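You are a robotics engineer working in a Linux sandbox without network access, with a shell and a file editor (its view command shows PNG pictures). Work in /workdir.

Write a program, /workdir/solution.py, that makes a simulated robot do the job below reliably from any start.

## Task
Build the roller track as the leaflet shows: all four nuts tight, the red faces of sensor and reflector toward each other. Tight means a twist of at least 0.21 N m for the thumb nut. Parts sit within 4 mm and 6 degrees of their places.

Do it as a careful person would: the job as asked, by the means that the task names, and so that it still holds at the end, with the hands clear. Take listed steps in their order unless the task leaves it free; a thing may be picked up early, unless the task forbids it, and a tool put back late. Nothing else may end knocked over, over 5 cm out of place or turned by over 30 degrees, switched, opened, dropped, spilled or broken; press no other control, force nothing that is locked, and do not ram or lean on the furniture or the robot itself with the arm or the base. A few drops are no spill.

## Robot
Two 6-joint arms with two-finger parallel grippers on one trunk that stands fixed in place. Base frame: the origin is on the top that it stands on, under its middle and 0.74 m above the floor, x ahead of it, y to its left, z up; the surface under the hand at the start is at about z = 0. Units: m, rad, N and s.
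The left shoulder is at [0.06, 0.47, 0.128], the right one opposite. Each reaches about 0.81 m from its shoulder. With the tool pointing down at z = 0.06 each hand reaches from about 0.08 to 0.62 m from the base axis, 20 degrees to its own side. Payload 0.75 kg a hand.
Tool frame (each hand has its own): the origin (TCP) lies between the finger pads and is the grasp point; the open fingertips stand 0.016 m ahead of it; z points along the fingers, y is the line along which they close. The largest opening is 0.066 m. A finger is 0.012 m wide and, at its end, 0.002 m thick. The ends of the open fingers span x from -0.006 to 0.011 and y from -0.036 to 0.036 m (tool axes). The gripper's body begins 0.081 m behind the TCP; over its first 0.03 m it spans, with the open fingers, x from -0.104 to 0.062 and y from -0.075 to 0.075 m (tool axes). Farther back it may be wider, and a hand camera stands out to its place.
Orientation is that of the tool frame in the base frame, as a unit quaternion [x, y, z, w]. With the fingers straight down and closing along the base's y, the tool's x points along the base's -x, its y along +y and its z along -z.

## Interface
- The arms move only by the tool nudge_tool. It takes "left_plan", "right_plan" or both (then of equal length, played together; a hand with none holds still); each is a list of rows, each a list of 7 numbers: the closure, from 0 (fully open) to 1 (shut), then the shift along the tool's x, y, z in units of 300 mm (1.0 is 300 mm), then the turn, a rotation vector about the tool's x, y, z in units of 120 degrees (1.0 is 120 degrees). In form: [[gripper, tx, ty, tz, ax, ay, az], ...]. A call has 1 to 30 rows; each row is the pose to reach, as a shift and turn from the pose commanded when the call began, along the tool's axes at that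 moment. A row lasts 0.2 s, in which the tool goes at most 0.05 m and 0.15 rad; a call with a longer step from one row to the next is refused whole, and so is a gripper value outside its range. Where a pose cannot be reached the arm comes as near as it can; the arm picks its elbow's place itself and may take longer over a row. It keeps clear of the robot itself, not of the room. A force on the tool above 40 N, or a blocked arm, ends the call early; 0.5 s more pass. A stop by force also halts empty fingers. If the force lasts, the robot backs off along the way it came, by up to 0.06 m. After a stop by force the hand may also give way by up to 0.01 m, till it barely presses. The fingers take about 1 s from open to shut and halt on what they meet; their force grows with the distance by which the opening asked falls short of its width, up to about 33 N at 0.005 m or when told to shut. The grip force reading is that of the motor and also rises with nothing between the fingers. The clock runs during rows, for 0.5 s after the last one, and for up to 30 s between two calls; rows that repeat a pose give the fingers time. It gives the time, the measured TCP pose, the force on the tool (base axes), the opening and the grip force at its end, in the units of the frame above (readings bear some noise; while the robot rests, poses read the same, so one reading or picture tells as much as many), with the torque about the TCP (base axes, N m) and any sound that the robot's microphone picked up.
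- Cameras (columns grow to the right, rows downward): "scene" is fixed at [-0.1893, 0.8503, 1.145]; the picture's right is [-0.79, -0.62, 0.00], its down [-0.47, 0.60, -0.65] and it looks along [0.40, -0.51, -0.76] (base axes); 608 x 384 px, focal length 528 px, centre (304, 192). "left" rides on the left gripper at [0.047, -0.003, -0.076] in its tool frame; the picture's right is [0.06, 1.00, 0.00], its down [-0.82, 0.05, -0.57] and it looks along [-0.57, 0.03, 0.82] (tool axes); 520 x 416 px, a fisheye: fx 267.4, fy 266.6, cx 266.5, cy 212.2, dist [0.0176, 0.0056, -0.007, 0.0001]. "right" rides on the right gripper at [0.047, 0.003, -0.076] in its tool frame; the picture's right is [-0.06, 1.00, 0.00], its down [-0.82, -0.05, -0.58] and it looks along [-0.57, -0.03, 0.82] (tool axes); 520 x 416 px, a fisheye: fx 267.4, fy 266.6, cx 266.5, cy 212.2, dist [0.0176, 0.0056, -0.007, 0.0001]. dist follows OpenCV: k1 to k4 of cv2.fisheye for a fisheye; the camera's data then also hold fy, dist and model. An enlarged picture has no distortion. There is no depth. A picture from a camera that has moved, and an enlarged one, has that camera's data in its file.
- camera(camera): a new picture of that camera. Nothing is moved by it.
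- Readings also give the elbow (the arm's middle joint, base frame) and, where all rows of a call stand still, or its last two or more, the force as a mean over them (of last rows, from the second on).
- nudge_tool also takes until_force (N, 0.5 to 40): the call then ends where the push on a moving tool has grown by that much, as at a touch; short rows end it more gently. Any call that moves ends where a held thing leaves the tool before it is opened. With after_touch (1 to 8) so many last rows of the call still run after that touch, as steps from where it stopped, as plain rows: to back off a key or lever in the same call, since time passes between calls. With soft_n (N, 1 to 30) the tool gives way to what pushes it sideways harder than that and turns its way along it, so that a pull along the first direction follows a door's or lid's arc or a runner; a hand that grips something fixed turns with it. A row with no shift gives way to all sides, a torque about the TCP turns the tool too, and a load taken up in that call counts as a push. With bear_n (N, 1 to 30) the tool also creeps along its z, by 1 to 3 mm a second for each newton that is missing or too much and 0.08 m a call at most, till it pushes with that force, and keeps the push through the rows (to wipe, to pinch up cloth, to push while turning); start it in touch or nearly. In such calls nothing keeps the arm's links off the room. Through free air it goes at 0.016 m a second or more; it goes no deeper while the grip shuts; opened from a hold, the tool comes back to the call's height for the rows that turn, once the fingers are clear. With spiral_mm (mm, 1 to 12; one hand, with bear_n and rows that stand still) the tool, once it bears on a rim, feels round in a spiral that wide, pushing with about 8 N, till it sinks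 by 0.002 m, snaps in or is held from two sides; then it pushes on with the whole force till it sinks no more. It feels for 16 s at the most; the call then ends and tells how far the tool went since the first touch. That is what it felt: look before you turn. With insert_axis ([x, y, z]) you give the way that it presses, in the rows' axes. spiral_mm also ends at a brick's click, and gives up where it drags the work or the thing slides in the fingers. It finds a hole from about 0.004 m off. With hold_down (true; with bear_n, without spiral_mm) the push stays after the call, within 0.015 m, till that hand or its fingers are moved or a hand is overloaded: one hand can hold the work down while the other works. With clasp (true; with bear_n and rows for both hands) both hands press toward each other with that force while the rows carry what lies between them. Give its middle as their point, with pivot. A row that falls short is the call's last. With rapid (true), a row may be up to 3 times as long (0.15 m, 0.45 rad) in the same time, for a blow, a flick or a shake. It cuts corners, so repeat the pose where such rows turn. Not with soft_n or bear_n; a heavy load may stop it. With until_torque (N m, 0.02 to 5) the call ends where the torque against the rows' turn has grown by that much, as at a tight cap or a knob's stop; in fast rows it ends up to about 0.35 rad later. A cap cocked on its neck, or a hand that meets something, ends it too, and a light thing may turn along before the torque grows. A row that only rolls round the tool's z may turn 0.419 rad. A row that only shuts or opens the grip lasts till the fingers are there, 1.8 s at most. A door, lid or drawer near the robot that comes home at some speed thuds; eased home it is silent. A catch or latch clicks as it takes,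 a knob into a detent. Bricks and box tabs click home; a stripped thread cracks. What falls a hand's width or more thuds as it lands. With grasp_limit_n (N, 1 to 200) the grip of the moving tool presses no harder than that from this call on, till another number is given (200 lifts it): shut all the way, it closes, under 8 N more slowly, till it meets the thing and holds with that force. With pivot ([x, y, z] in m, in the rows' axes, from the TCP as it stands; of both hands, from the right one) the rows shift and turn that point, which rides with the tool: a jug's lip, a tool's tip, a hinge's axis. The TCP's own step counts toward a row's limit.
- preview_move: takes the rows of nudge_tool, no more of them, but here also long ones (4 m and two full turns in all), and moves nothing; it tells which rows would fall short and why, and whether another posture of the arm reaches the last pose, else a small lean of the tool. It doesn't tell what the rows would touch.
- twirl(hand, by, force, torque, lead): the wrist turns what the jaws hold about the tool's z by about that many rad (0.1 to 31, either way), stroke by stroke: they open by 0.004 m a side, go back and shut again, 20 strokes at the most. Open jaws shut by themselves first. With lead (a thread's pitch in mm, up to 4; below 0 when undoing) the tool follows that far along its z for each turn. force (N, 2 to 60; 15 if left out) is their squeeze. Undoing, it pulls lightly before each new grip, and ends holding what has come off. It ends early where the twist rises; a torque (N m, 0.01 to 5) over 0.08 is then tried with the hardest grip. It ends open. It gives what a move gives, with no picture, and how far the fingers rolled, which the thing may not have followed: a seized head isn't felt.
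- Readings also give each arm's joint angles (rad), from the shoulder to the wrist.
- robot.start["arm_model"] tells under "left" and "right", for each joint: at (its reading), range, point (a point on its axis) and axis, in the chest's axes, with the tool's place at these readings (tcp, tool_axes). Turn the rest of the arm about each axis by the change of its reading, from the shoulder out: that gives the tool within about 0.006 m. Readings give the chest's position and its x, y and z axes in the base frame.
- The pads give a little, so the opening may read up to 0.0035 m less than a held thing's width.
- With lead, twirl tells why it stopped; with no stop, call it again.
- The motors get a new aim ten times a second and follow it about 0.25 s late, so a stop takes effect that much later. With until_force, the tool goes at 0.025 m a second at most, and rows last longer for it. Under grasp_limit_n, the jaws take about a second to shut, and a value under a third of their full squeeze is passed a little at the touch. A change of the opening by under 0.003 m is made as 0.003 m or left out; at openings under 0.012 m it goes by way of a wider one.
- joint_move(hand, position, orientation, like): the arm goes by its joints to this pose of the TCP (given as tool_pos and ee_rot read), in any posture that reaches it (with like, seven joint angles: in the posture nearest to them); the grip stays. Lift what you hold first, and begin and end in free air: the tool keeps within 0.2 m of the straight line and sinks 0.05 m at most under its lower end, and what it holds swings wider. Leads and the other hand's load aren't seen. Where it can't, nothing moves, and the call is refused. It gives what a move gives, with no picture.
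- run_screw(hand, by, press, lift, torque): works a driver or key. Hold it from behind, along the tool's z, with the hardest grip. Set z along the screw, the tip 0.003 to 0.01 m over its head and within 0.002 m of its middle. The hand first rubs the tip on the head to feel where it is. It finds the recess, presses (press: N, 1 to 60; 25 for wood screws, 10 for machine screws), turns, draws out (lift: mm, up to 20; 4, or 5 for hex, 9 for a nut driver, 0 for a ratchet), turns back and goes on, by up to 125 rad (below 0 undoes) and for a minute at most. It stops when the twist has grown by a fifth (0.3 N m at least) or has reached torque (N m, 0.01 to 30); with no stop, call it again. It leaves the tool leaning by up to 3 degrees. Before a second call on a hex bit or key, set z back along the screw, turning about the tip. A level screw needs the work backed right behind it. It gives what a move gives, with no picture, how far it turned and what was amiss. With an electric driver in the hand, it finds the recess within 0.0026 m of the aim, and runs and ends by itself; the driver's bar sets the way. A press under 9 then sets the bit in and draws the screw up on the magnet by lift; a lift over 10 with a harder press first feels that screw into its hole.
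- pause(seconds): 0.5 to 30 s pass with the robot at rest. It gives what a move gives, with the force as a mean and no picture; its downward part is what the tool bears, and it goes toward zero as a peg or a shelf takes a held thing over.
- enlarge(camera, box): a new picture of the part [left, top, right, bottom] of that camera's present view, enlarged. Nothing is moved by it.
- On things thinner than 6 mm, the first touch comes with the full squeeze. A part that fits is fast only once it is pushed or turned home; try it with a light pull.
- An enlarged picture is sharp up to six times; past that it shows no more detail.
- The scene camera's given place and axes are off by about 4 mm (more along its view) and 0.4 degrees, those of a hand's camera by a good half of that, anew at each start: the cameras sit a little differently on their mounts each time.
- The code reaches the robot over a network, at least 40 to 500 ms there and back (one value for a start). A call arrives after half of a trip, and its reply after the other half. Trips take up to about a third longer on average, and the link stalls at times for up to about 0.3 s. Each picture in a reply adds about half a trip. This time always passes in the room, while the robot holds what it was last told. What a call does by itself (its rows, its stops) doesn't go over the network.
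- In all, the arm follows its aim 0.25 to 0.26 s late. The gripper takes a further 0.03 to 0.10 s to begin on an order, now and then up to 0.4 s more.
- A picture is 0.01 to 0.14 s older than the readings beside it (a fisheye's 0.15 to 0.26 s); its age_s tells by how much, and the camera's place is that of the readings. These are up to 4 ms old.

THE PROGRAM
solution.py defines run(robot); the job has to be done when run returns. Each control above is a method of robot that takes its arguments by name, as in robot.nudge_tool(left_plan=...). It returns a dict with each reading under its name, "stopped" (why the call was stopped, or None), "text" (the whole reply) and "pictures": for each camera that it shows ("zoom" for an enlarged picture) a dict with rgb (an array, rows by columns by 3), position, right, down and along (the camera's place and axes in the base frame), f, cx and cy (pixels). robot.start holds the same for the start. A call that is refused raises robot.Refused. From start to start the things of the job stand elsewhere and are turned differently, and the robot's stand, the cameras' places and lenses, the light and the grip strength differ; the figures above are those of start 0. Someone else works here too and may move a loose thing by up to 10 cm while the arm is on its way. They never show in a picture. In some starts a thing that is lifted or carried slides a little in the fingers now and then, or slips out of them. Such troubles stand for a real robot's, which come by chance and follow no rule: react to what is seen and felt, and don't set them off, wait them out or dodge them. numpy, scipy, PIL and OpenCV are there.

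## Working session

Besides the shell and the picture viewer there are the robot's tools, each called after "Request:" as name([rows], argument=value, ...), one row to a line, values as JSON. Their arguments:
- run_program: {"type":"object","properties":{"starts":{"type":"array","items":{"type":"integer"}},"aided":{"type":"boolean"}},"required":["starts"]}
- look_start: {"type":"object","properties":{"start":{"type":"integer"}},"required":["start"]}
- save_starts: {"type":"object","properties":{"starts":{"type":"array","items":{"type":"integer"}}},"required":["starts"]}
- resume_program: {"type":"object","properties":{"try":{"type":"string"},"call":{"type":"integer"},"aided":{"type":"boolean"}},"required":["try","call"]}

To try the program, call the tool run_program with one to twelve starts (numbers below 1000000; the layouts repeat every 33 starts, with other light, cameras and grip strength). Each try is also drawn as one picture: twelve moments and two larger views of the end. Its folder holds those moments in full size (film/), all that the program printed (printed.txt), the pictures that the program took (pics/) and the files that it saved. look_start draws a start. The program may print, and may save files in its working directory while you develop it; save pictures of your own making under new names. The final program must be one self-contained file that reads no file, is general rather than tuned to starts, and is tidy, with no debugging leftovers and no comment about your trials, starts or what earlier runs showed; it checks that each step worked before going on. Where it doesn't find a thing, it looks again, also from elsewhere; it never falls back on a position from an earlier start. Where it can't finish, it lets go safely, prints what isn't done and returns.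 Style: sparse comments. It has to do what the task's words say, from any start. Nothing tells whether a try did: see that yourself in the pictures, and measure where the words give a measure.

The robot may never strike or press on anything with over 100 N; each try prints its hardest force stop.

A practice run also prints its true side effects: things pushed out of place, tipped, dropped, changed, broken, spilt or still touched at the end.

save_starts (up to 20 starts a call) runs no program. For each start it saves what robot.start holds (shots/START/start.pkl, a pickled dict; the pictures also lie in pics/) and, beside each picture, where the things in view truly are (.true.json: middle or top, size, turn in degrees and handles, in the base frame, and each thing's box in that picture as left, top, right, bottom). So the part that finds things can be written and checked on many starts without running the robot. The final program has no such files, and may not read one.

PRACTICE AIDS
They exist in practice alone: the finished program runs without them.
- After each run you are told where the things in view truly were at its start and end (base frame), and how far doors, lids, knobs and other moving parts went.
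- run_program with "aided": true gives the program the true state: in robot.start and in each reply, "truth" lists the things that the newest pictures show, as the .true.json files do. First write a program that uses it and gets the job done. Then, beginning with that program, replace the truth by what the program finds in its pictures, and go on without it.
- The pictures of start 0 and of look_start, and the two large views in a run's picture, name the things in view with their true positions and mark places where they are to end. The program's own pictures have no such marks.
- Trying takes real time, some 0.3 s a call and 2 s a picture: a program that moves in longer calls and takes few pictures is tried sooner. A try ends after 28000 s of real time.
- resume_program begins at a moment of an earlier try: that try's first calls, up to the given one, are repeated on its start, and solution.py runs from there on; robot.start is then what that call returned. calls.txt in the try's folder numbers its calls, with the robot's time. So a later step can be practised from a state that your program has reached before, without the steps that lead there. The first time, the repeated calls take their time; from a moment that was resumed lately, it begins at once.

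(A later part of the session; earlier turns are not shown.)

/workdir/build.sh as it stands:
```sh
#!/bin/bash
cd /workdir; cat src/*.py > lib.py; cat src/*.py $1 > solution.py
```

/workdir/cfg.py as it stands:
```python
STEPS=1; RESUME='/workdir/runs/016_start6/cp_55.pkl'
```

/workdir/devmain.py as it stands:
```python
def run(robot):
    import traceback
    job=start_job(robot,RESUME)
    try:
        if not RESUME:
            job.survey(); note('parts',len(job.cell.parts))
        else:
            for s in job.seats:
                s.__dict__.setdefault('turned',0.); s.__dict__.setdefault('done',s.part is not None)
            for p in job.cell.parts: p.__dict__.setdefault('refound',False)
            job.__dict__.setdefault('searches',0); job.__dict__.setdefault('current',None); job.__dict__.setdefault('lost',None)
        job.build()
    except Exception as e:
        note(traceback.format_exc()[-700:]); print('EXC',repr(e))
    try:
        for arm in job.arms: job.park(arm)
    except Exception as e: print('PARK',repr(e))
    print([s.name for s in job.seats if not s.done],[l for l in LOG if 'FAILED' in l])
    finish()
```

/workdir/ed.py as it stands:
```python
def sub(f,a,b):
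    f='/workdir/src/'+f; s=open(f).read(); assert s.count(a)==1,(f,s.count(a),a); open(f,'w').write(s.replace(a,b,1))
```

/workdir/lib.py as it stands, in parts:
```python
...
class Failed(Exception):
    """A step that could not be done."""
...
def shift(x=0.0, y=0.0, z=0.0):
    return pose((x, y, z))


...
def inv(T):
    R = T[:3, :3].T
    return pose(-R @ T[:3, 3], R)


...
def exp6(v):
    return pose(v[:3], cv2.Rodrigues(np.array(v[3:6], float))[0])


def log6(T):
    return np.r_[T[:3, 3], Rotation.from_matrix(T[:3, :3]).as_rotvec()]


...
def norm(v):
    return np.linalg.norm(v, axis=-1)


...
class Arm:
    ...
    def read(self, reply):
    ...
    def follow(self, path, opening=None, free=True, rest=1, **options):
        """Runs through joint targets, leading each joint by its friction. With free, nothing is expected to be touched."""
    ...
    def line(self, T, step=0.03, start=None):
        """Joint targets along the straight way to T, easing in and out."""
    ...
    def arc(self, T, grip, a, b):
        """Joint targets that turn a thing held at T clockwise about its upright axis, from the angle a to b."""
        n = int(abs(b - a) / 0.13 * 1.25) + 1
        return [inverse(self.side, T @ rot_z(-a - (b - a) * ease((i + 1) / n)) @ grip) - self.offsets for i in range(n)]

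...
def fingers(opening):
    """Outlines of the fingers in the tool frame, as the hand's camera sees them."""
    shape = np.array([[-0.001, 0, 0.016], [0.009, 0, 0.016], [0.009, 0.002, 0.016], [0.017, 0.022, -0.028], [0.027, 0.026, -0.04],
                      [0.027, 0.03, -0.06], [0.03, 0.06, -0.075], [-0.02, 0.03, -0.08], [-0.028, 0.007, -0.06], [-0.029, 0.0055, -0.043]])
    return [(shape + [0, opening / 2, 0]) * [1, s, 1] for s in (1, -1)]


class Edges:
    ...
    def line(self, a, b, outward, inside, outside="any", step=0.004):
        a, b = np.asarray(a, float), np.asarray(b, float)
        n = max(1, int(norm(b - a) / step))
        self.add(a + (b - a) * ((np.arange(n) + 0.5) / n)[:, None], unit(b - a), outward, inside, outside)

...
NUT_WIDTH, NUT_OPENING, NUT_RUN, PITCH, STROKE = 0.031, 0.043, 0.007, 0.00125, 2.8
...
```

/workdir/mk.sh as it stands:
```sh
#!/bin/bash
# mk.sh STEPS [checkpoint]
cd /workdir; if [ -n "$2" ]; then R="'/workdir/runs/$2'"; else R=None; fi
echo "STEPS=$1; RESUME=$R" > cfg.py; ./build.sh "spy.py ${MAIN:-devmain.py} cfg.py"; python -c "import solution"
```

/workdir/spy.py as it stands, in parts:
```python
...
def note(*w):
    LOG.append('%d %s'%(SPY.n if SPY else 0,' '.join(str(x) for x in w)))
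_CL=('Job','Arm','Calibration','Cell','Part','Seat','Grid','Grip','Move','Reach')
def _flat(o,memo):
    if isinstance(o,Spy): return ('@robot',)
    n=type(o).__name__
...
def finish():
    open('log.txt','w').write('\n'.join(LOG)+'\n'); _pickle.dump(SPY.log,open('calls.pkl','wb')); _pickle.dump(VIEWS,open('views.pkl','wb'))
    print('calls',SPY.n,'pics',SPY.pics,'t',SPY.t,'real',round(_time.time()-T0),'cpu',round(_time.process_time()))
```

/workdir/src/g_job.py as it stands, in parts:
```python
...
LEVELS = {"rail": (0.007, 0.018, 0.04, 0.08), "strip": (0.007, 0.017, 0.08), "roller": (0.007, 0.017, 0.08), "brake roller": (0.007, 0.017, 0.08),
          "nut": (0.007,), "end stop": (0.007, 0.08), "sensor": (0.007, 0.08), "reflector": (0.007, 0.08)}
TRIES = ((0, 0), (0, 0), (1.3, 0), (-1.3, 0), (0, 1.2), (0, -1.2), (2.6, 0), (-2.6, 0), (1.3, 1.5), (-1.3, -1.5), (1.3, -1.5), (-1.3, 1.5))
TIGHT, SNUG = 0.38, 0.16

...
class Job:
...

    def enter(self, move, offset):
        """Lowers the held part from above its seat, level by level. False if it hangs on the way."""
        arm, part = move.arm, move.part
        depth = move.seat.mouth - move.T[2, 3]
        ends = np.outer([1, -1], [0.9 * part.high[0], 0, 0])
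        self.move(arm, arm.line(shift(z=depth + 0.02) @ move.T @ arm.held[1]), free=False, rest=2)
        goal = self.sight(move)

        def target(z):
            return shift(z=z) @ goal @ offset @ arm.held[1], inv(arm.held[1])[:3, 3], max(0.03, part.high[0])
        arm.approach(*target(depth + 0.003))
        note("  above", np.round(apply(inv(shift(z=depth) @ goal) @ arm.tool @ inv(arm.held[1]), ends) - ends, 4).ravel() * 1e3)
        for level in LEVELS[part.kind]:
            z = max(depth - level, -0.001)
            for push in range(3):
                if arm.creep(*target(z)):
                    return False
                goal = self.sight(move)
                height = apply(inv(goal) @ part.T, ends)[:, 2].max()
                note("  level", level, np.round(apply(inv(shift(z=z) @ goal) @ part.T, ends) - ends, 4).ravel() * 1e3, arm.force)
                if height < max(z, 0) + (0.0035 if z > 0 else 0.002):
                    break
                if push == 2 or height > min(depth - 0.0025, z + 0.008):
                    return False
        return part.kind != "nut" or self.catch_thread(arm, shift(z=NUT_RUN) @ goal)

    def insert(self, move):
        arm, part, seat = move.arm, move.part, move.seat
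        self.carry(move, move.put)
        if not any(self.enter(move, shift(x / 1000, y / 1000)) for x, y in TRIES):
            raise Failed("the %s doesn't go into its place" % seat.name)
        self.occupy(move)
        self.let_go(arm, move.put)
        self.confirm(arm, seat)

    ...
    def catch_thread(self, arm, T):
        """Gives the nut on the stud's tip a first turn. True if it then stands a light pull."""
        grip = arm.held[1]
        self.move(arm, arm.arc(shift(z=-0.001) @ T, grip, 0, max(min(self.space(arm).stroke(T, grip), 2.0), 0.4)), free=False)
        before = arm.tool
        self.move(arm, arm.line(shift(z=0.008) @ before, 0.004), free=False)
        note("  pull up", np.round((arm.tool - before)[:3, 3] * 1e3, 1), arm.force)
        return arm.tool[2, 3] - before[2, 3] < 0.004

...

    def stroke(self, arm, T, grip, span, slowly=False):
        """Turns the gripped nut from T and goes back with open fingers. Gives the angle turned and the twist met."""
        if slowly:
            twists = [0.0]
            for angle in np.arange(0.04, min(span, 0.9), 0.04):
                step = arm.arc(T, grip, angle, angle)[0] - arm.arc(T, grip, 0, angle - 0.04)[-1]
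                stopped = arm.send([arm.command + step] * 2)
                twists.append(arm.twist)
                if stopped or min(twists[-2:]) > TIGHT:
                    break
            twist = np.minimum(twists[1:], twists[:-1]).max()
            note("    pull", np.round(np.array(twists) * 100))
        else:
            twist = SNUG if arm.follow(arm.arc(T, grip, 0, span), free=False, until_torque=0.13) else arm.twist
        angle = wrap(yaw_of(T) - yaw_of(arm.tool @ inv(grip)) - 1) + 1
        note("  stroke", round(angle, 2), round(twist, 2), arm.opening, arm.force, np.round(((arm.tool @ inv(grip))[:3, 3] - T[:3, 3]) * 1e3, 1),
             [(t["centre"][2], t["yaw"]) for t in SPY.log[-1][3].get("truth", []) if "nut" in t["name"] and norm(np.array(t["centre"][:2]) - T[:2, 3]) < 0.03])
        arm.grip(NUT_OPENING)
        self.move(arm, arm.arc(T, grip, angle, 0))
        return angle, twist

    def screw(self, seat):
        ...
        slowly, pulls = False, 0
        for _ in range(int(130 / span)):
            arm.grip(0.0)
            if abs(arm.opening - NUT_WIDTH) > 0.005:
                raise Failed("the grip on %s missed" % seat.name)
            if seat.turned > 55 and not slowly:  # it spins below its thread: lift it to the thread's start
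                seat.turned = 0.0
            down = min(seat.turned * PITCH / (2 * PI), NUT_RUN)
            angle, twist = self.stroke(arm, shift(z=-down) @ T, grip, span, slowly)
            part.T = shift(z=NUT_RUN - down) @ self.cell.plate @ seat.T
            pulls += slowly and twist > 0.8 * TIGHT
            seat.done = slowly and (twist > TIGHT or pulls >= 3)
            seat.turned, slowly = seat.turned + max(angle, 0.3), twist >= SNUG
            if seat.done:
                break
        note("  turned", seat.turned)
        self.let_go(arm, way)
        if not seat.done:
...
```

```bash
cd /workdir; grep -l spiral exp*.py; cat runs/026_start6/log.txt | grep -v stroke | tail -75 | cut -c1-150; tail -3 runs/026_start6/printed.txt
```

```text
1166   above [ 0.7 -1.   2.5  0.7 -0.6  2.5]
1168 in hand end stop 53 0.95  [-1.1  0.1  0.3 -2.7 21.1 -0.4]
1168   plate 4 0.36 [-0. -0.  0.]
1168   level 0.007 [1.4 0.6 6.4 1.4 0.9 7.3] [-1.2  0.7 18.4]
1170 in hand end stop 92 0.89  [-3.   0.1 -0.  -1.6 53.3  1.2]
1170   plate 4 0.49 [ 0.  -0.3  0. ]
1174   above [-0.   0.7  2.9 -0.   0.7  2.6]
1176 in hand end stop 93 0.94  [-2.9 -0.2  0.6 -2.8 67.9  2.8]
1176   plate 4 0.26 [ 0.  -0.2  0. ]
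1176   level 0.007 [2.5 1.3 6.9 2.5 0.8 6.9] [ 0.3  0.4 18.3]
1178 in hand end stop 93 0.95  [-2.6 -0.1  0.7 -2.  66.7  1.4]
1178   plate 4 0.38 [ 0.  -0.3  0. ]
1182   above [1.  0.5 3.4 1.  0.5 3. ]
1184 in hand end stop 92 0.96  [-3.5 -0.1  0.5 -6.7 81.6  2.8]
1184   plate 3 0.4 [ 0.  -0.1  0. ]
1184   level 0.007 [2.  1.8 6.5 2.1 1.5 6.6] [ 0.5  1.1 17.3]
1186 in hand end stop 92 0.95  [-3.2  0.1  0.8 -6.1 80.1  2. ]
1186   plate 4 0.27 [ 0.  -0.1  0. ]
1190   above [-1.7  1.4  3.4 -1.7  1.1  3.3]
1192 in hand end stop 93 0.93  [-3.5 -0.1  0.9 -4.8 82.2  1.6]
1192   plate 4 0.46 [ 0.  -0.2  0.1]
1192   level 0.007 [-0.3  0.5  0.7 -0.3  0.3  0.5] [-0.1  0.5  3.8]
1194 in hand end stop 94 0.93  [-3.7 -0.2  0.5 -4.1 88.7  2.8]
1194   plate 4 0.67 [ 0.  -0.1  0. ]
1194   level 0.08 [-0.9  0.5  1.9 -0.9  0.1  2. ] [1.7 1.  9.4]
1198 confirm end stop 72 1.0 1.0 False [-0.6  0.4  0.3  0.  -0.2  2.8]
1198 == left sensor -> [ 0.2 -0. ] 2.5 tilt 0
1201 refine sensor 79 0.83 [-0.1  0.8  0.1 -0.1 -0.3 16.3]
1203 refine sensor 79 0.78 [  0.8  -0.1   0.1  -0.1   0.  -10. ]
1206 grip [ 0.7 -0.8  0.4  1.6  2.7 -1.3] [ 0.9 -0.6  1.2 -1.   2.4 -1.8] 0.0211
1209 in hand sensor 54 0.77  [-0.  -0.3  0.2 -0.4  6.7  0.2]
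1211 in hand sensor 55 0.15  [-0.1 -0.3 -0.   1.3 -0.9 -1.9]
1213 in hand sensor 56 0.29  [-0.2 -0.4  0.   0.  10.2 -1.6]
1217 == right sensor -> sensor 0.0 tilt 0
1221 refine sensor 79 0.72 [-0.2 -0.7  0.2  0.   0.2 -8.4]
1223 refine sensor 79 0.8 [-0.3 -0.1  0.4  0.3 -0.2 -2.8]
1226 grip [ 1.3 -1.3  1.8 -1.1  5.1 -3. ] [ 2.1 -1.2  2.7  0.1  8.4 -2.6] 0.0211
1229 in hand sensor 49 0.77  [ 0.8  0.   0.2 -1.1 -3.9 -0. ]
1232 in hand sensor 50 0.35  [ 0.3  0.   0.5 -1.2 10.3  0.4]
1232   plate 54 0.63 [ 0.  -0.2  0. ]
1236   above [-0.9  0.5  0.6 -0.9  0.4  0.7]
1238 in hand sensor 50 0.18  [ 0.4 -0.2  0.9 -1.2 16.7  1.1]
1238   plate 51 0.64 [0.  0.1 0.1]
1238   level 0.007 [-1.3  0.4  1.6 -1.3  0.3  1.6] [ 1.2 -0.2  3.9]
1240 in hand sensor 50 0.03  [ 0.  -0.1 -0.   0.8  1.3  0.5]
1240   plate 43 0.67 [0.1 0.3 0.1]
1240   level 0.08 [-0.9 -0.3  1.6 -0.9 -0.3  1.5] [3.1 0.9 9.1]
1244 confirm sensor 79 0.46 0.43 False [ 1.1 -0.3  0.1 -0.2 -0.2  2.7]
1246 refine sensor 82 0.86 [ 0.5  0.5  0.3 -0.4 -0.  -1.3]
1246 == left reflector -> [ 0.2 -0. ] 2.5 tilt 0
1249 refine reflector 79 0.76 [-0.1 -0.8  0.1  0.9  0.2 36. ]
1251 refine reflector 79 0.72 [ 0.7 -0.2  0.2 -0.5 -0.   5. ]
1254 grip [ 0.  -0.6  0.8 -1.7 -4.7 -4.3] [ 0.4 -0.3  2.  -4.7 -2.3 -4.2] 0.0211
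1257 in hand reflector 56 0.33  [ 0.4 -0.1  0.3  4.6 -3.3 -0. ]
1260 in hand reflector 55 0.4  [-0.2  0.2  0.1  4.7  4.  -2.4]
1262 in hand reflector 56 0.75 SLID [-0.5  0.3  2.9 10.3 13.8 -5.2]
1266 == right reflector -> reflector 0.0 tilt 0
1270 refine reflector 79 0.93 [-2.1 -0.4  0.1  0.2  0.1 -9.9]
1272 refine reflector 79 0.84 [-0.4 -0.2  0.2 -0.2 -0.3 -7.2]
1275 grip [ 0.3 -1.8  0.5  1.1 -1.   1.5] [ 0.9 -1.9  1.4  2.7  2.1  3. ] 0.0211
1278 in hand reflector 51 0.42  [  1.2   0.6   0.1   8.3 -13.9  -3. ]
1281 in hand reflector 52 0.95  [ 0.1 -0.6  1.2  1.1  3.8 -1.4]
1281   plate 11 0.96 [-0.6 -0.   0.1]
1285   above [ 0.5 -0.4  3.1  0.5 -0.4  2.9]
1287 in hand reflector 53 0.86  [ 0.2 -0.4  0.2  2.5 -1.9  0.6]
1287   plate 7 1.0 [-0.3 -0.   0.1]
1287   level 0.007 [-1.3 -0.4 -0.8 -1.3 -0.6 -0.9] [1.  1.7 5. ]
1289 in hand reflector 53 0.94 SLID [  0.7  -0.8   1.9   2.5 -16.7  -9.7]
1289   plate 7 1.0 [-0.3 -0.   0.2]
1289   level 0.08 [-0.9 -0.6  3.1 -0.9 -0.5  2.6] [0.6 2.3 7.9]
1291 in hand reflector 52 0.96  [ 0.7 -0.5  0.2 -7.7 -3.6  2.6]
1291   plate 7 0.99 [-0.3 -0.   0.1]
1291   level 0.08 [-0.5 -0.4  2.9 -0.5 -0.4  2.4] [ 1.5  4.1 14.1]
1295 confirm reflector 79 0.93 0.92 False [-0.8 -0.7  0.2  0.   0.4  0.4]
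1298 refine reflector 82 0.53 [-0.3  0.2  0.   0.1  0.1  3.3]
[] ['532 FAILED the nut has slipped', '794 FAILED the right arm was stopped: stopped in row 3 (right hand): the held thing left the tool; the commanded pose is now the measured one']
calls 1300 pics 80 t 2525.3 real 1401 cpu 89
```

```bash
cd /workdir; cat src/b_vision.py src/c_calib.py
```

```text
# ------------------------------------------------------------------ vision

def ramp(v, low, high):
    return np.clip((v - low) / (high - low), 0, 1)


def bench_colour(pictures):
    """The colour of the green bench top in a camera; all other colours are judged against it."""
    c = np.concatenate([cv2.blur(p[:200, 60:-60].astype(np.float32), (5, 5))[::3, ::3].reshape(-1, 3) for p in pictures]) + 2
    red, blue = np.log(c[:, 0] / c[:, 1]), np.log(c[:, 2] / c[:, 1])
    green = -(red + blue) / 2
    plain = (np.abs(red - blue) < 0.35) & (green < 0.42) & (c[:, 1] > 0.55 * np.percentile(c[:, 1], 85))
    pick = plain & (np.abs(green - np.percentile(green[plain], 75)) < 0.03)
    return np.median(c[pick], axis=0)


def tones(c):
    """Redness, blueness and lightness of colours that are given relative to the bench top."""
    c = np.log(c + 0.04)
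    return c[..., 0] - c[..., 1], c[..., 2] - c[..., 1], c.mean(-1)


COLOURS = {
    "bench": lambda r, b, light: ramp(np.hypot(r, b), 0.075, 0.035) * ramp(light, -1.2, -0.8),
    "greenish": lambda r, b, light: ramp(np.hypot(r, b), 0.17, 0.07) * ramp(light, -1.0, -0.6),
    "plate": lambda r, b, light: ramp(np.hypot(r - 0.02, b - 0.135), 0.075, 0.04),
    "grey": lambda r, b, light: ramp(np.hypot(r - 0.105, b - 0.09), 0.09, 0.05),
    "white": lambda r, b, light: COLOURS["grey"](r, b, light) * ramp(light, -0.3, 0.0),
    "steel": lambda r, b, light: COLOURS["grey"](r, b, light) * ramp(light, -0.55, 0.1),
    "black": lambda r, b, light: COLOURS["grey"](r, b, light) * ramp(light, -0.15, -0.35),
    "yellow": lambda r, b, light: ramp(b, -0.2, -0.35) * ramp(r, 0.34, 0.27),
    "orange": lambda r, b, light: ramp(r, 0.3, 0.42) * ramp(b, -0.06, -0.16),
    "red": lambda r, b, light: ramp(r, 0.3, 0.45) * ramp(b, -0.16, -0.06),
    "warm": lambda r, b, light: ramp(r, 0.15, 0.4),
    "blue": lambda r, b, light: ramp(b - r, 0.22, 0.38),
    "any": lambda r, b, light: np.ones_like(r)}


def colour(kind, c):
    """How well colours relative to the bench top fit a class, from 0 to 1."""
    return COLOURS[kind](*tones(c))


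class View:
    """A picture of a hand camera. Its pose follows the arm's calibration."""

    def __init__(self, arm, picture):
        self.arm, self.q, self.opening = arm, arm.q, arm.opening
        self.rgb = picture["rgb"]
        self.image = cv2.GaussianBlur(self.rgb.astype(np.float32), (0, 0), 0.7)
        self.focal = np.array([picture["f"], picture.get("fy", picture["f"])])
        self.centre = np.array([picture["cx"], picture["cy"]]) - 0.5
        self.dist = picture.get("dist")
        axes = Rotation.from_matrix(np.array([picture[k] for k in ("right", "down", "along")]).T).as_matrix()
        self.on_tool = inv(forward(arm.side, arm.q)) @ pose(picture["position"], axes)
        self.update()

    def placed(self, offsets, mount):
        return forward(self.arm.side, self.q + offsets) @ self.on_tool @ exp6(mount)

    def update(self):
        self.tool = forward(self.arm.side, self.q + self.arm.offsets)
        self.T = self.placed(self.arm.offsets, self.arm.mount)
        self.free = np.zeros(self.rgb.shape[:2], np.uint8)
        cv2.circle(self.free, tuple(int(c) for c in self.centre), int(self.focal[0]), 255, -1)
        for finger in fingers(self.opening):
            self.cover(apply(self.tool, finger))

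    def project(self, P):
        Q = (P - self.T[:3, 3]) @ self.T[:3, :3]
        r = np.hypot(Q[..., 0], Q[..., 1]) + 1e-9
        t = np.minimum(np.arctan2(r, Q[..., 2]), 1.5)
        k, t2 = self.dist, t * t
        scale = t * (1 + t2 * (k[0] + t2 * (k[1] + t2 * (k[2] + t2 * k[3])))) / r
        return Q[..., :2] * scale[..., None] * self.focal + self.centre

    def cover(self, outline, margin=3):
        """Marks a closed outline in space as hiding what lies behind it."""
        dense = np.concatenate([np.linspace(a, b, 8) for a, b in zip(outline, np.roll(outline, -1, 0))])
        pixels = [np.round(self.project(dense)).astype(np.int32)]
        cv2.fillPoly(self.free, pixels, 0)
        cv2.polylines(self.free, pixels, True, 0, 2 * margin)

    def lookup(self, image, uv):
        flat = uv.reshape(-1, 2).astype(np.float32)
        count = len(flat)
        grid = np.pad(flat, ((0, -count % 256 or 256 * (count == 0)), (0, 0))).reshape(-1, 256, 2)
        values = cv2.remap(image, grid, None, cv2.INTER_LINEAR)
        return values.reshape(-1, *image.shape[2:])[:count].reshape(*uv.shape[:-1], *image.shape[2:])

    def colours(self, uv):
        """Colours relative to the bench top. What is overexposed counts as white, whatever the camera's colour cast."""
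        raw = self.lookup(self.image, uv)
        c, clipped = raw / self.arm.bench, ramp(raw.min(-1, keepdims=True), 235, 252)
        return c + clipped * (c.max(-1, keepdims=True) * np.float32([1, 0.9, 0.985]) - c)

    def sees(self, uv):
        return self.lookup(self.free, uv) > 250


def fingers(opening):
    """Outlines of the fingers in the tool frame, as the hand's camera sees them."""
    shape = np.array([[-0.001, 0, 0.016], [0.009, 0, 0.016], [0.009, 0.002, 0.016], [0.017, 0.022, -0.028], [0.027, 0.026, -0.04],
                      [0.027, 0.03, -0.06], [0.03, 0.06, -0.075], [-0.02, 0.03, -0.08], [-0.028, 0.007, -0.06], [-0.029, 0.0055, -0.043]])
    return [(shape + [0, opening / 2, 0]) * [1, s, 1] for s in (1, -1)]


class Edges:
    """Points on the edges of a thing, with their directions and the colours to be seen inside and outside."""

    def __init__(self):
        self.parts = []

    def add(self, points, along, outward, inside, outside="any"):
        points = np.atleast_2d(points)
        self.parts.append((points, np.broadcast_to(along, points.shape), np.broadcast_to(outward, points.shape), inside, outside))

    def line(self, a, b, outward, inside, outside="any", step=0.004):
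        a, b = np.asarray(a, float), np.asarray(b, float)
        n = max(1, int(norm(b - a) / step))
        self.add(a + (b - a) * ((np.arange(n) + 0.5) / n)[:, None], unit(b - a), outward, inside, outside)

    def polygon(self, corners, z, inside, outside="any", step=0.004):
        corners = np.c_[corners, np.full(len(corners), z)]
        for a, b in zip(corners, np.roll(corners, -1, 0)):
            self.line(a, b, np.cross(unit(b - a), UP), inside, outside, step)

    def box(self, eye, low, high, inside, outside="any", step=0.004, rounding=0.0003):
        """The silhouette of a box with rounded edges as seen from eye."""
        ends = np.array([np.add(low, rounding), np.subtract(high, rounding)])
        for i, j, k in ((0, 1, 2), (1, 2, 0), (2, 0, 1)):
            for m, n in itertools.product((0, 1), repeat=2):
                if ((eye[j] - ends[m, j]) * (2 * m - 1) > 0) != ((eye[k] - ends[n, k]) * (2 * n - 1) > 0):
                    line = ends.copy()
                    line[:, j], line[:, k] = ends[m, j], ends[n, k]
                    outward = unit(np.cross(line[1] - line[0], eye - line[0]))
                    outward *= np.sign(outward[j] * (2 * m - 1) + outward[k] * (2 * n - 1))
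                    self.line(*(line + rounding * outward), outward, inside, outside, step)

    def rod(self, eye, a, b, radius, inside, outside="any", step=0.004):
        """The two long silhouettes of a cylinder."""
        along = unit(b - a)
        toward = eye - a - along * ((eye - a) @ along)
        lean = min(radius / norm(toward), 1.0)
        for s in (1, -1):
            outward = unit(toward) * lean + s * np.cross(along, unit(toward)) * np.sqrt(1 - lean ** 2)
            self.line(a + radius * outward, b + radius * outward, outward, inside, outside, step)

    def hole(self, centre, radius, count=10):
        a = np.arange(count) * 2 * PI / count
        outward = np.c_[np.cos(a), np.sin(a), 0 * a]
        self.add(centre + radius * outward, np.cross(UP, outward), outward, "dark")

    def arrays(self):
        points, along, outward = (np.concatenate([p[i] for p in self.parts]) for i in range(3))
        cues = np.concatenate([[p[3] + " " + p[4]] * len(p[0]) for p in self.parts])
        return points, along, outward, cues


def hidden(eye, points, boxes):
    """Which points lie behind one of the boxes (pose, low corner, high corner), seen from eye."""
    behind = np.zeros(len(points), bool)
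    for T, low, high in boxes:
        back = inv(T)
        start = apply(back, eye)
        way = apply(back, points) - start
        way[np.abs(way) < 1e-9] = 1e-9
        a, b = (low - start) / way, (high - start) / way
        enter, leave = np.minimum(a, b).max(1), np.maximum(a, b).min(1)
        behind |= (enter < leave) & (enter > 0) & (enter < 0.995)
    return behind


def trace(view, edges, T, reach, boxes=()):
    """Searches across each visible model edge. Gives points, pixels found, normals and their quality."""
    points, along, outward, cues = edges(apply(inv(T), view.T[:3, 3])).arrays()
    uv = view.project(apply(T, points))
    keep = view.sees(uv)
    keep[keep] = ~hidden(view.T[:3, 3], apply(T, points[keep]), boxes)
    points, along, outward, cues, uv = points[keep], along[keep], outward[keep], cues[keep], uv[keep]
    tangent = unit(view.project(apply(T, points + along * 1e-4)) - uv)
    normal = tangent[:, ::-1] * [1, -1]
    normal *= np.where(((view.project(apply(T, points + outward * 1e-4)) - uv) * normal).sum(1) < 0, -1, 1)[:, None]
    step, pad = 0.5, 5
    s = np.arange(-int(reach / step) - pad, int(reach / step) + pad + 1) * step
    line = uv[:, None] + s[:, None] * normal[:, None]
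    c = sum(view.colours(line + k * tangent[:, None]) for k in (-1.2, 0, 1.2)) / 3
    change = norm(c[:, pad + 2:2 - pad] - c[:, pad - 2:-2 - pad])
    fits = np.zeros_like(change)
    for cue in np.unique(cues):
        inside, outside = cue.split()
        rows = cues == cue
        inner, outer = c[rows, :-2 * pad], c[rows, 2 * pad:]
        if inside == "light":
            fits[rows] = ramp(tones(inner)[2] - tones(outer)[2], 0.05, 0.25)
        elif inside == "dark":
            fits[rows] = ramp(tones(outer)[2] - tones(inner)[2], 0.05, 0.25)
        elif inside == "any":
            fits[rows] = ramp(norm(inner - outer) / norm(inner + outer + 0.1), 0.03, 0.1)
        else:
            fits[rows] = np.maximum(colour(inside, inner) - 0.8 * colour(inside, outer), 0)
        fits[rows] *= colour(outside, outer)
    peak = np.zeros_like(change, bool)
    peak[:, 1:-1] = (change[:, 1:-1] >= change[:, :-2]) & (change[:, 1:-1] > change[:, 2:])
    s, line = s[pad:-pad], line[:, pad:-pad]
    quality = fits * peak * view.sees(line) * ramp(change, 0.02, 0.08)
    best = np.clip((quality * np.sqrt(change) * np.exp(-0.7 * (s / reach) ** 2)).argmax(1), 1, len(s) - 2)
    i = np.arange(len(best))
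    a, b, d = change[i, best - 1], change[i, best], change[i, best + 1]
    found = s[best] + step * np.clip((a - d) / (2 * np.minimum(a - 2 * b + d, -1e-6)), -1, 1)
    return points, uv + found[:, None] * normal, normal, quality[i, best]


class Fit:
    """The pose that brings a model's edges onto those in the views, starting from a guess with covariance."""

    def __init__(self, views, edges, guess, covariance, reaches=(7, 4, 2.5), boxes=(), start=None):
        prior = np.linalg.inv(covariance)
        T = guess if start is None else start
        for reach in reaches:
            found = [(view, *trace(view, edges, T, reach, boxes)) for view in views]
            for _ in range(3):
                misses, rows, qualities = [], [], []
                for view, points, pixels, normal, quality in found:
                    at = [(view.project(apply(T, points + d)) * normal).sum(1) for d in np.r_[[[0, 0, 0]], np.eye(3) * 1e-5]]
                    slope = (np.array(at[1:]) - at[0]).T / 1e-5
                    misses.append(at[0] - (pixels * normal).sum(1))
                    rows.append(np.c_[slope, np.cross(points, slope)])
                    qualities.append(quality)
                miss, J, quality = np.concatenate(misses), np.concatenate(rows), np.concatenate(qualities)
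                weight = quality / (1 + (miss / (0.3 * reach)) ** 2) ** 2 / (0.6 + 0.25 * reach) ** 2
                self.information, self.pull = J.T @ (J * weight[:, None]), J.T @ (miss * weight)
                step = -np.linalg.solve(self.information + prior, self.pull + prior @ log6(inv(guess) @ T))
                self.pull = self.pull + self.information @ step
                T = T @ exp6(step)
        self.T = T
        self.seen = len(miss)
        self.points = np.concatenate([f[1] for f in found])
        self.agree = quality * ramp(np.abs(miss), 2.0, 1.0)
        self.support = self.agree.sum()
        self.score = self.support / max(self.seen, 1)
        self.covariance = np.linalg.inv(self.information + prior)
        pixels = np.concatenate([f[0].project(apply(T, f[1])) + 1000 * i for i, f in enumerate(found)])
        crowd = ramp(norm(pixels[:, None] - pixels), 3.5, 0).sum(1)
        change = log6(inv(guess) @ T)
        self.merit = ((self.agree - 0.2) / crowd).sum() - 0.5 * change @ prior @ change


def wobble(view, T, distance=0.0003, angle=0.002):
    """The uncertainty of a view's own pose, expressed as a covariance of the pose T."""
    C = inv(T) @ view.T
    A = np.eye(6)
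    A[:3, 3:] = np.cross(np.eye(3), C[:3, 3])
    return A @ spread(*[distance] * 3, *[angle] * 3) @ A.T


def spread(*sigmas):
    return np.diag(np.square(sigmas))


class Grid:
    """A raster over the bench; rows run along x and columns along y."""

    def __init__(self, low, high, cell):
        self.low, self.cell = np.array(low), cell
        x, y = np.meshgrid(np.arange(low[0], high[0], cell), np.arange(low[1], high[1], cell), indexing="ij")
        self.xy = np.stack([x, y], -1)

    def at(self, z):
        return np.concatenate([self.xy, np.full(self.xy.shape[:2] + (1,), z)], -1)

    def paint(self, view, z):
        """The view's colours on the level z, and how well it sees each cell."""
        points = self.at(z)
        uv = view.project(points)
        ray = view.T[:3, 3] - points
        steep = ray[..., 2] / norm(ray)
        return view.colours(uv), (view.sees(uv) * ramp(steep, 0.4, 0.9) * (0.3 / norm(ray))).astype(np.float32)

    def share(self, views, z, kind):
        """How much of a colour class the views see on the level z, and how well they see each cell."""
        total, weights = 0.0, 0.0
        for view in views:
            c, weight = self.paint(view, z)
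            total, weights = total + colour(kind, c) * weight, weights + weight
        return total / (weights + 1e-3), weights

    def stencil(self, rectangles, yaw):
        """A kernel that takes the weighted means over rectangles (x0, x1, y0, y1, weight) turned by yaw."""
        n = int(max(np.hypot(max(map(abs, r[:2])), max(map(abs, r[2:4]))) for r in rectangles) / self.cell) + 2
        i, j = np.mgrid[-n:n + 1, -n:n + 1] * self.cell
        x, y = i * np.cos(yaw) + j * np.sin(yaw), j * np.cos(yaw) - i * np.sin(yaw)
        kernel = np.zeros(x.shape)
        for x0, x1, y0, y1, weight in rectangles:
            area = np.clip(np.minimum(x - x0, x1 - x) / self.cell + 0.5, 0, 1) * np.clip(np.minimum(y - y0, y1 - y) / self.cell + 0.5, 0, 1)
            kernel += weight * area / area.sum()
        return kernel.astype(np.float32)

    def match(self, image, rectangles, yaw):
        return cv2.filter2D(image.astype(np.float32), -1, self.stencil(rectangles, yaw), borderType=cv2.BORDER_CONSTANT)

    def peaks(self, scores, yaws, count, least, apart):
        """The best (score, x, y, yaw) in a stack of score maps, one for each yaw."""
        scores = np.array(scores)
        best, which = scores.max(0), scores.argmax(0)
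        found = []
        while len(found) < count:
            at = np.unravel_index(best.argmax(), best.shape)
            if best[at] < least:
                break
            yaw = yaws[which[at]]
            found.append((float(best[at]), *self.xy[at], yaw))
            d = self.xy - self.xy[at]
            best[(np.abs(d @ [np.cos(yaw), np.sin(yaw)]) < apart[0]) & (np.abs(d @ [-np.sin(yaw), np.cos(yaw)]) < apart[1])] = -9
        return found


# ------------------------------------------- the base plate and calibration
# Plate frame: origin amid the four studs at bench level, x along the flow, y toward the sensor's side.

PLATE_TOP, STUD_TOP = 0.012, 0.080
PLATE_LOW, PLATE_HIGH = np.array([-0.15, -0.105, 0.0]), np.array([0.225, 0.105, PLATE_TOP])
STUDS = [(x, y) for y in (0.088, -0.088) for x in (-0.125, 0.125)]
LETTERING = [np.array(outline) / 1000 for outline in (
    [(-64.2, 9.2), (-77.5, 9.2), (-77.5, -8.8), (-73.6, -8.8), (-73.6, -2.1), (-64.3, -2.1), (-64.3, 0.8), (-73.6, 0.8), (-73.6, 6.3), (-64.2, 6.3)],
    [(-61.3, 9.2), (-61.3, -8.8), (-47.8, -8.8), (-47.8, -5.8), (-57.5, -5.8), (-57.5, 9.2)],
    [(-36.6 + 9.3 * np.cos(a), 0.1 + 9.5 * np.sin(a)) for a in np.arange(14) * PI / 7],
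    [(-36.6 + 5.4 * np.cos(a), 0.2 - 6.4 * np.sin(a)) for a in np.arange(10) * PI / 5],
    [(-26.2, 9.2), (-21.4, -8.8), (-17, -8.8), (-13.8, 4.6), (-10.6, -8.8), (-6, -8.8), (-1.3, 9.2), (-5.2, 9.2), (-8.2, -4.2), (-11.4, 9.2), (-15.8, 9.2), (-19.2, -4.6), (-22.2, 9.2)],
    [(80, 0), (47.8, 16), (47.8, 4), (7.8, 4), (7.8, -4), (47.8, -4), (47.8, -16)])]


def plate_edges(eye):
    edges = Edges()
    for outline in LETTERING:
        edges.polygon(outline, PLATE_TOP, "light", step=0.005)
    corners = np.array([(-0.1497, -0.1047), (0.2247, -0.1047), (0.2247, 0.1047), (-0.1497, 0.1047)])
    for a, b in zip(corners, np.roll(corners, -1, 0)):
        outward = np.cross(np.r_[unit(b - a), 0], UP)
        z = 0.0006 if (eye[:2] - a) @ outward[:2] > 0 else PLATE_TOP - 0.0005
        edges.line([*a, z], [*b, z], outward, "dark", "greenish", step=0.005)
    return edges


def plate_candidates(view):
    """Rough poses of the plate in a view whose own pose is still uncertain."""
    grid = Grid((0.08, -0.62), (0.62, 0.42), 0.004)
    c, weight = grid.paint(view, PLATE_TOP)
    seen = weight > 0
    plate, bench, white = (colour(kind, c) * seen for kind in ("plate", "bench", "white"))
    body = [(-0.14, 0.215, -0.095, 0.095, 1.0), (-0.14, 0.215, 0.11, 0.14, -0.2), (-0.14, 0.215, -0.14, -0.11, -0.2),
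            (-0.185, -0.155, -0.1, 0.1, -0.2), (0.23, 0.26, -0.1, 0.1, -0.1)]
    mark = [(-0.078, 0.075, -0.009, 0.009, 0.5), (-0.078, 0.075, 0.018, 0.03, -0.25), (-0.078, 0.075, -0.03, -0.018, -0.25)]
    yaws = -PI / 2 + np.radians(np.arange(-15, 16, 3))
    scores = [grid.match(plate - bench, body, a) + grid.match(white, mark, a) for a in yaws]
    return [planar(x, y, 0, yaw) for _, x, y, yaw in grid.peaks(scores, yaws, 3, 0.1, (0.02, 0.02))]


class Calibration:
    """Estimates the plate's pose and both arms' joint offsets and camera mounts from views of the plate."""

    ARM_SIGMA = [0.015, 0.008, 0.008, 0.05, 0.05, 0.05, 0.002, 0.002, 0.0025, 0.003, 0.003, 0.003]

    def __init__(self, arms):
        self.arms = arms
        self.records = []
        self.centre = np.r_[0.34, 0.0, -PI / 2, np.zeros(24)]
        self.sigma = np.r_[0.3, 0.5, 0.3, self.ARM_SIGMA, self.ARM_SIGMA]
        self.x = self.centre.copy()
        self.covariance = spread(*self.sigma)

    @property
    def plate(self):
        return planar(self.x[0], self.x[1], 0, self.x[2])

    def expected(self, view, x):
        """The plate's pose in the view's camera frame."""
        own = x[3:].reshape(2, 12)[self.arms.index(view.arm)]
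        return inv(view.placed(own[:6], own[6:])) @ planar(x[0], x[1], 0, x[2])

    def slopes(self, view):
        back = inv(self.expected(view, self.x))
        return jacobian(lambda x: log6(back @ self.expected(view, x)), self.x)

    def measure(self, view, boxes=()):
        """Fits the plate in a view, searching as widely as the calibration is still uncertain."""
        view.update()
        J = self.slopes(view)
        covariance = J @ self.covariance @ J.T + wobble(view, self.plate)
        if np.trace(covariance[:2, :2]) < 0.004 ** 2:
            fit = Fit([view], plate_edges, self.plate, covariance, (6, 3.5, 2), boxes)
            return fit if fit.support > 40 and fit.score > 0.4 else None
        loose = covariance + spread(0.01, 0.01, 0.002, 0.01, 0.01, 0.03)
        fits = [Fit([view], plate_edges, T, loose, (16, 12, 9, 6, 4, 3), boxes) for T in plate_candidates(view) + [self.plate]]
        fit = Fit([view], plate_edges, max(fits, key=lambda f: f.support).T, loose, (4, 2.5, 2), boxes)
        lettering = fit.agree[np.all(np.abs(fit.points[:, :2]) < [0.1, 0.03], axis=1)].sum()
        return fit if lettering > 35 and fit.score > 0.45 else None

    def add(self, view, boxes=()):
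        fit = self.measure(view, boxes)
        if fit:
            spoil = np.linalg.inv(2 * np.eye(6) + fit.information @ wobble(view, fit.T, 0.0002, 0.0007))
            self.records.append([view, inv(fit.T) @ view.T, spoil @ fit.information, spoil @ fit.pull, None])
            self.solve()
        return fit

    def solve(self):
        for _ in range(3):
            H = np.diag(self.sigma ** -2.0)
            g = H @ (self.x - self.centre)
            for record in self.records:
                if record[4] is None or len(self.records) <= 8:
                    record[4] = self.slopes(record[0])
                view, back, information, pull, J = record
                miss = log6(back @ self.expected(view, self.x))
                trust = 1 / max(1.0, miss @ information @ miss / 15) if len(self.records) > 5 else 1.0
                H += trust * J.T @ information @ J
                g += trust * J.T @ (information @ miss + pull)
            step = np.linalg.solve(H, g)
            self.x = self.x - step
            if np.abs(step).max() < 0.001:
                break
        self.covariance = np.linalg.inv(H)
        for arm, own in zip(self.arms, self.x[3:].reshape(2, 12)):
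            arm.offsets, arm.mount = own[:6], own[6:]
```

```bash
cd /workdir; cat > t60.py <<'EOF'
from ed import sub
sub('g_job.py','''          "nut": (0.007,), "end stop"''','''          "nut": (0.005,), "end stop"''')
sub('g_job.py','''TRIES = ((0, 0), (0, 0), (1.3, 0), (-1.3, 0), (0, 1.2), (0, -1.2), (2.6, 0), (-2.6, 0), (1.3, 1.5), (-1.3, -1.5), (1.3, -1.5), (-1.3, 1.5))
TIGHT, SNUG = 0.38, 0.16''','''TRIES = ((0, 0),) * 4 + ((1.1, 0), (-1.1, 0), (0, 1.1), (0, -1.1), (0, 0), (2.3, 0), (-2.3, 0), (1.2, 1.4), (-1.2, -1.4), (1.2, -1.4), (-1.2, 1.4), (0, 0))
TIGHT, SNUG = 0.36, 0.16''')
sub('g_job.py','''    def enter(self, move, offset):
        """Lowers the held part from above its seat, level by level. False if it hangs on the way."""''','''    def enter(self, move, offset, drifts):
        """Lowers the held part from above its seat, level by level. False if it hangs; where it landed then goes into drifts."""''')
sub('g_job.py','''                if height < max(z, 0) + (0.0035 if z > 0 else 0.002):
                    break
                if push == 2 or height > min(depth - 0.0025, z + 0.008):
                    return False
        return part.kind != "nut" or self.catch_thread(arm, shift(z=NUT_RUN) @ goal)
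''','''                drift = log6(inv(goal @ offset) @ part.T) * [1, 1, 0, 0, 0, 1]
                if part.kind == "nut" and self.catch_thread(arm, shift(z=NUT_RUN) @ goal):
                    return True
                if part.kind != "nut" and height < max(z, 0) + (0.0035 if z > 0 else 0.002):
                    break
                if part.kind == "nut" or height > depth - 0.0025:
                    drifts.append(drift)
                    return False
                if push == 2 or height > z + 0.008:
                    return False
        return True
''')
sub('g_job.py','''        if not any(self.enter(move, shift(x / 1000, y / 1000)) for x, y in TRIES):
            raise Failed("the %s doesn't go into its place" % seat.name)
''','''        drifts = [np.zeros(6)]
        for x, y in TRIES:
            if self.enter(move, shift(x / 1000, y / 1000) @ exp6(-np.mean(drifts, axis=0)), drifts):
                break
        else:
            raise Failed("the %s doesn't go into its place" % seat.name)
''')
sub('g_job.py','''arm.line(shift(z=0.008) @ before, 0.004)''','''arm.line(shift(z=0.009) @ before, 0.004)''')
sub('g_job.py','''before[2, 3] < 0.004''','''before[2, 3] < 0.0047''')
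sub('g_job.py','''    def stroke(self, arm, T, grip, span, slowly=False):
        """Turns the gripped nut from T and goes back with open fingers. Gives the angle turned and the twist met."""''','''    def stroke(self, arm, T, grip, span, slowly, wary):
        """Turns the gripped nut from T and goes back with open fingers. Gives the angle turned and the twist met."""''')
sub('g_job.py','''                if stopped or min(twists[-2:]) > TIGHT:
                    break''','''                if stopped or min(twists[-2:]) > TIGHT or (angle > 0.22 and max(twists[-2:]) < 0.15):
                    break''')
sub('g_job.py','''            twist = SNUG if arm.follow(arm.arc(T, grip, 0, span), free=False, until_torque=0.13) else arm.twist''','''            twist = SNUG if arm.follow(arm.arc(T, grip, 0, span), free=False, until_torque=0.14 if wary else 0.3) else arm.twist''')
sub('g_job.py','''grip, span, slowly)
''','''grip, span, slowly, seat.turned > 30)
''')
sub('g_job.py''',''',
             [(t["centre"][2], t["yaw"]) for t in SPY.log[-1][3].get("truth", []) if "nut" in t["name"] and norm(np.array(t["centre"][:2]) - T[:2, 3]) < 0.03])''',''')''')
EOF
python t60.py; grep -n "stroke\|pull\|turned" runs/026_start6/log.txt | sed -n 1,45p | cut -c1-170
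```

```text
25:540   stroke 2.79 0.07 0.0307 [ 17.5 -19.    0. ] [ 0.5  1.7 -0.4] [(0.084, -173.0)]
27:544   stroke 2.49 0.16 0.0301 [ 6.7 -7.4  2.1] [-0.2 -0.5  0.1] [(0.083, 43.0)]
28:569     pull [ 0.  7. 12. 11.  6.  9. 11. 11.  7.  2.  9.  7.  9. 10. 11. 10.  6. 12.  7.  7. 13.  2.  7.]
29:569   stroke 0.86 0.11 0.0304 [-1.9  0.8 -3.8] [ 1.4  0.3 -1.2] [(0.083, -9.0)]
30:573   stroke 2.79 0.05 0.0306 [10.3 -9.8 -0.2] [ 0.4  1.6 -0.7] [(0.083, -167.0)]
31:577   stroke 2.79 0.05 0.0306 [ 8.2 -8.8 -0.2] [0.3 1.  0.8] [(0.082, 33.0)]
33:581   stroke 0.02 0.16 0.03 [ 12.3 -13.5   7.2] [-0.6 -0.1 -1.1] [(0.082, 31.0)]
34:606     pull [ 0.  8.  6.  8.  9.  8.  7.  9.  6.  7.  9.  9. 12.  8. 10. 11. 11. 13.  9.  5. 10.  9. 10.]
35:606   stroke 0.85 0.11 0.03 [-11.1  11.5  -9.6] [ 0.8  0.3 -2.5] [(0.082, -18.0)]
36:610   stroke 2.8 0.09 0.0306 [-1.9  2.  -3.3] [ 0.1  0.4 -0.2] [(0.081, -178.0)]
37:614   stroke 2.8 0.09 0.03 [ 14.7 -16.1  -0.2] [-0.2  0.3 -0.6] [(0.081, 22.0)]
38:618   stroke 2.8 0.09 0.0307 [ 16.9 -17.8   0.6] [ 0.   0.2 -0.1] [(0.08, -138.0)]
39:622   stroke 2.79 0.09 0.0306 [10.3 -9.3 -5.3] [-0.   0.3 -0.7] [(0.08, 62.0)]
41:626   stroke 0.04 0.16 0.03 [ 10.5 -10.9   5.7] [-1.1 -0.7  1. ] [(0.08, 59.0)]
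42:651     pull [ 0.  4.  5. 14.  8.  6.  9.  9.  3. 11.  5.  8.  7.  9.  5.  7.  5. 11.  9.  5.  6.  5.  5.]
43:651   stroke 0.86 0.09 0.0301 [ 1.7 -1.9 -0.6] [-0.1  0.5 -1.7] [(0.08, 12.0)]
44:655   stroke 2.8 0.04 0.0304 [ 17.3 -18.5   1.6] [-0.9 -1.4 -0.9] [(0.079, -150.0)]
46:659   stroke 0.08 0.16 0.0301 [ 13.1 -15.    6.7] [-0.4  0.1 -1.1] [(0.079, -154.0)]
47:684     pull [ 0.  7.  7. 10.  9.  7.  6. 10.  9.  6.  9.  5.  5.  4.  7.  5.  8.  1. 10.  7.  6.  8.  4.]
48:684   stroke 0.86 0.09 0.0301 [ 1.8 -2.2 -0.4] [-0.5  0.6 -1.6] [(0.079, 160.0)]
50:688   stroke 0.06 0.16 0.0304 [ 12.7 -13.6   7.2] [ 0.9  1.3 -1.3] [(0.079, 157.0)]
51:713     pull [ 0.  6.  9.  9. 10.  8. 10.  8. 10. 16.  8.  6.  5. 11.  9.  7.  7. 10.  5.  8.  9.  6.  7.]
52:713   stroke 0.85 0.1 0.0301 [-10.5  11.7 -11.7] [-0.9  0.3 -2.3] [(0.079, 106.0)]
53:717   stroke 2.8 0.05 0.0307 [-3.5  5.7 -7.7] [-0.7 -0.9 -1. ] [(0.078, -55.0)]
55:721   stroke 0.01 0.16 0.0301 [ 12.6 -12.3   6.7] [0.3 0.7 0.3] [(0.078, -56.0)]
56:746     pull [ 0. 10.  6.  9.  5.  8.  9.  8.  8.  7.  7.  8.  6.  7.  8.  8.  6.  8.  8.  5. 10. 10.  8.]
57:746   stroke 0.86 0.1 0.03 [-13.9  17.2  -9.4] [-0.7  0.6 -3. ] [(0.078, -106.0)]
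58:750   stroke 2.8 0.07 0.0307 [ 1.6 -1.3 -8.6] [-0.1  0.3 -0.9] [(0.077, 93.0)]
60:754   stroke 1.75 0.16 0.03 [-0.7  1.1  0.7] [0.2 0.1 1.9] [(0.077, -7.0)]
61:768     pull [ 0. 22. 16. 15.  9. 26. 31. 29. 36. 36. 39. 44.]
62:768   stroke 0.35 0.39 0.0301 [-1.2  1.  -3.8] [ 2.7  1.9 -2.1] [(0.077, -13.0)]
63:770   turned 39.187745266979405
79:801   stroke 2.8 0.07 0.0306 [ 6.6  3.6 -6.6] [-1.6 -1.9 -3. ] [(0.084, -70.0)]
80:805   stroke 2.8 0.03 0.0298 [ 4.9  3.9 -5.5] [-1.  -1.3  0. ] [(0.083, 130.0)]
81:809   stroke 2.8 0.06 0.0307 [ 4.8  4.1 -7.6] [-0.3 -0.3 -0.2] [(0.083, -29.0)]
82:813   stroke 2.79 0.08 0.0306 [ 6.3  4.6 -2.7] [-0.3 -0.1  0.1] [(0.082, 170.0)]
83:817   stroke 2.79 -0.02 0.03 [ 8.1  5.9 -2.6] [-0.2 -0.   0.2] [(0.082, 11.0)]
84:821   stroke 2.79 0.08 0.0306 [ 7.8  5.5 -3.8] [-0.6 -0.8 -0.3] [(0.081, -148.0)]
85:825   stroke 2.79 0.02 0.0307 [10.5  8.  -4.4] [-0.1  0.2 -0.6] [(0.081, 52.0)]
86:829   stroke 2.8 0.08 0.03 [ 9.5  6.9 -1.9] [-0.2 -0.3  1.1] [(0.08, -109.0)]
87:833   stroke 2.79 0.03 0.0306 [ 7.5  5.2 -4.4] [0.2 0.2 0.7] [(0.079, 92.0)]
88:837   stroke 2.8 0.1 0.0307 [11.2  8.6 -0.6] [-1.1 -1.3 -0.7] [(0.079, -69.0)]
89:841   stroke 2.79 0.09 0.03 [10.2  8.2  2. ] [-0.4 -0.5  0.7] [(0.078, 132.0)]
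90:845   stroke 2.8 0.01 0.0306 [12.9  8.7 -3.8] [-0.5 -0.5 -0.8] [(0.078, -28.0)]
91:849   stroke 2.79 0.01 0.0307 [11.7  9.  -4.7] [-0.8 -0.7  0.1] [(0.077, 172.0)]
```

```bash
cd /workdir; python - <<'EOF'
s=open('spy.py').read()
s=s.replace("""' '.join(str(x) for x in w)))
""","""' '.join(str(x) for x in w)))
    with open('log.txt','a') as f: f.write(LOG[-1]+'\\n')
""")
s=s.replace("open('log.txt','w').write('\\n'.join(LOG)+'\\n'); ","")
open('spy.py','w').write(s)
s=open('devmain.py').read()
s=s.replace("[l for l in LOG if 'FAILED' in l])","sum('FAILED' in l for l in LOG))")
open('devmain.py','w').write(s)
EOF
./mk.sh 1; rm -f log.txt; df -h /workdir | tail -1; free -g | head -2
```

```text
/dev/vda        252G  3.3G   78G   4% /
               total        used        free      shared  buff/cache   available
Mem:               3           0           3           0           0           3
```

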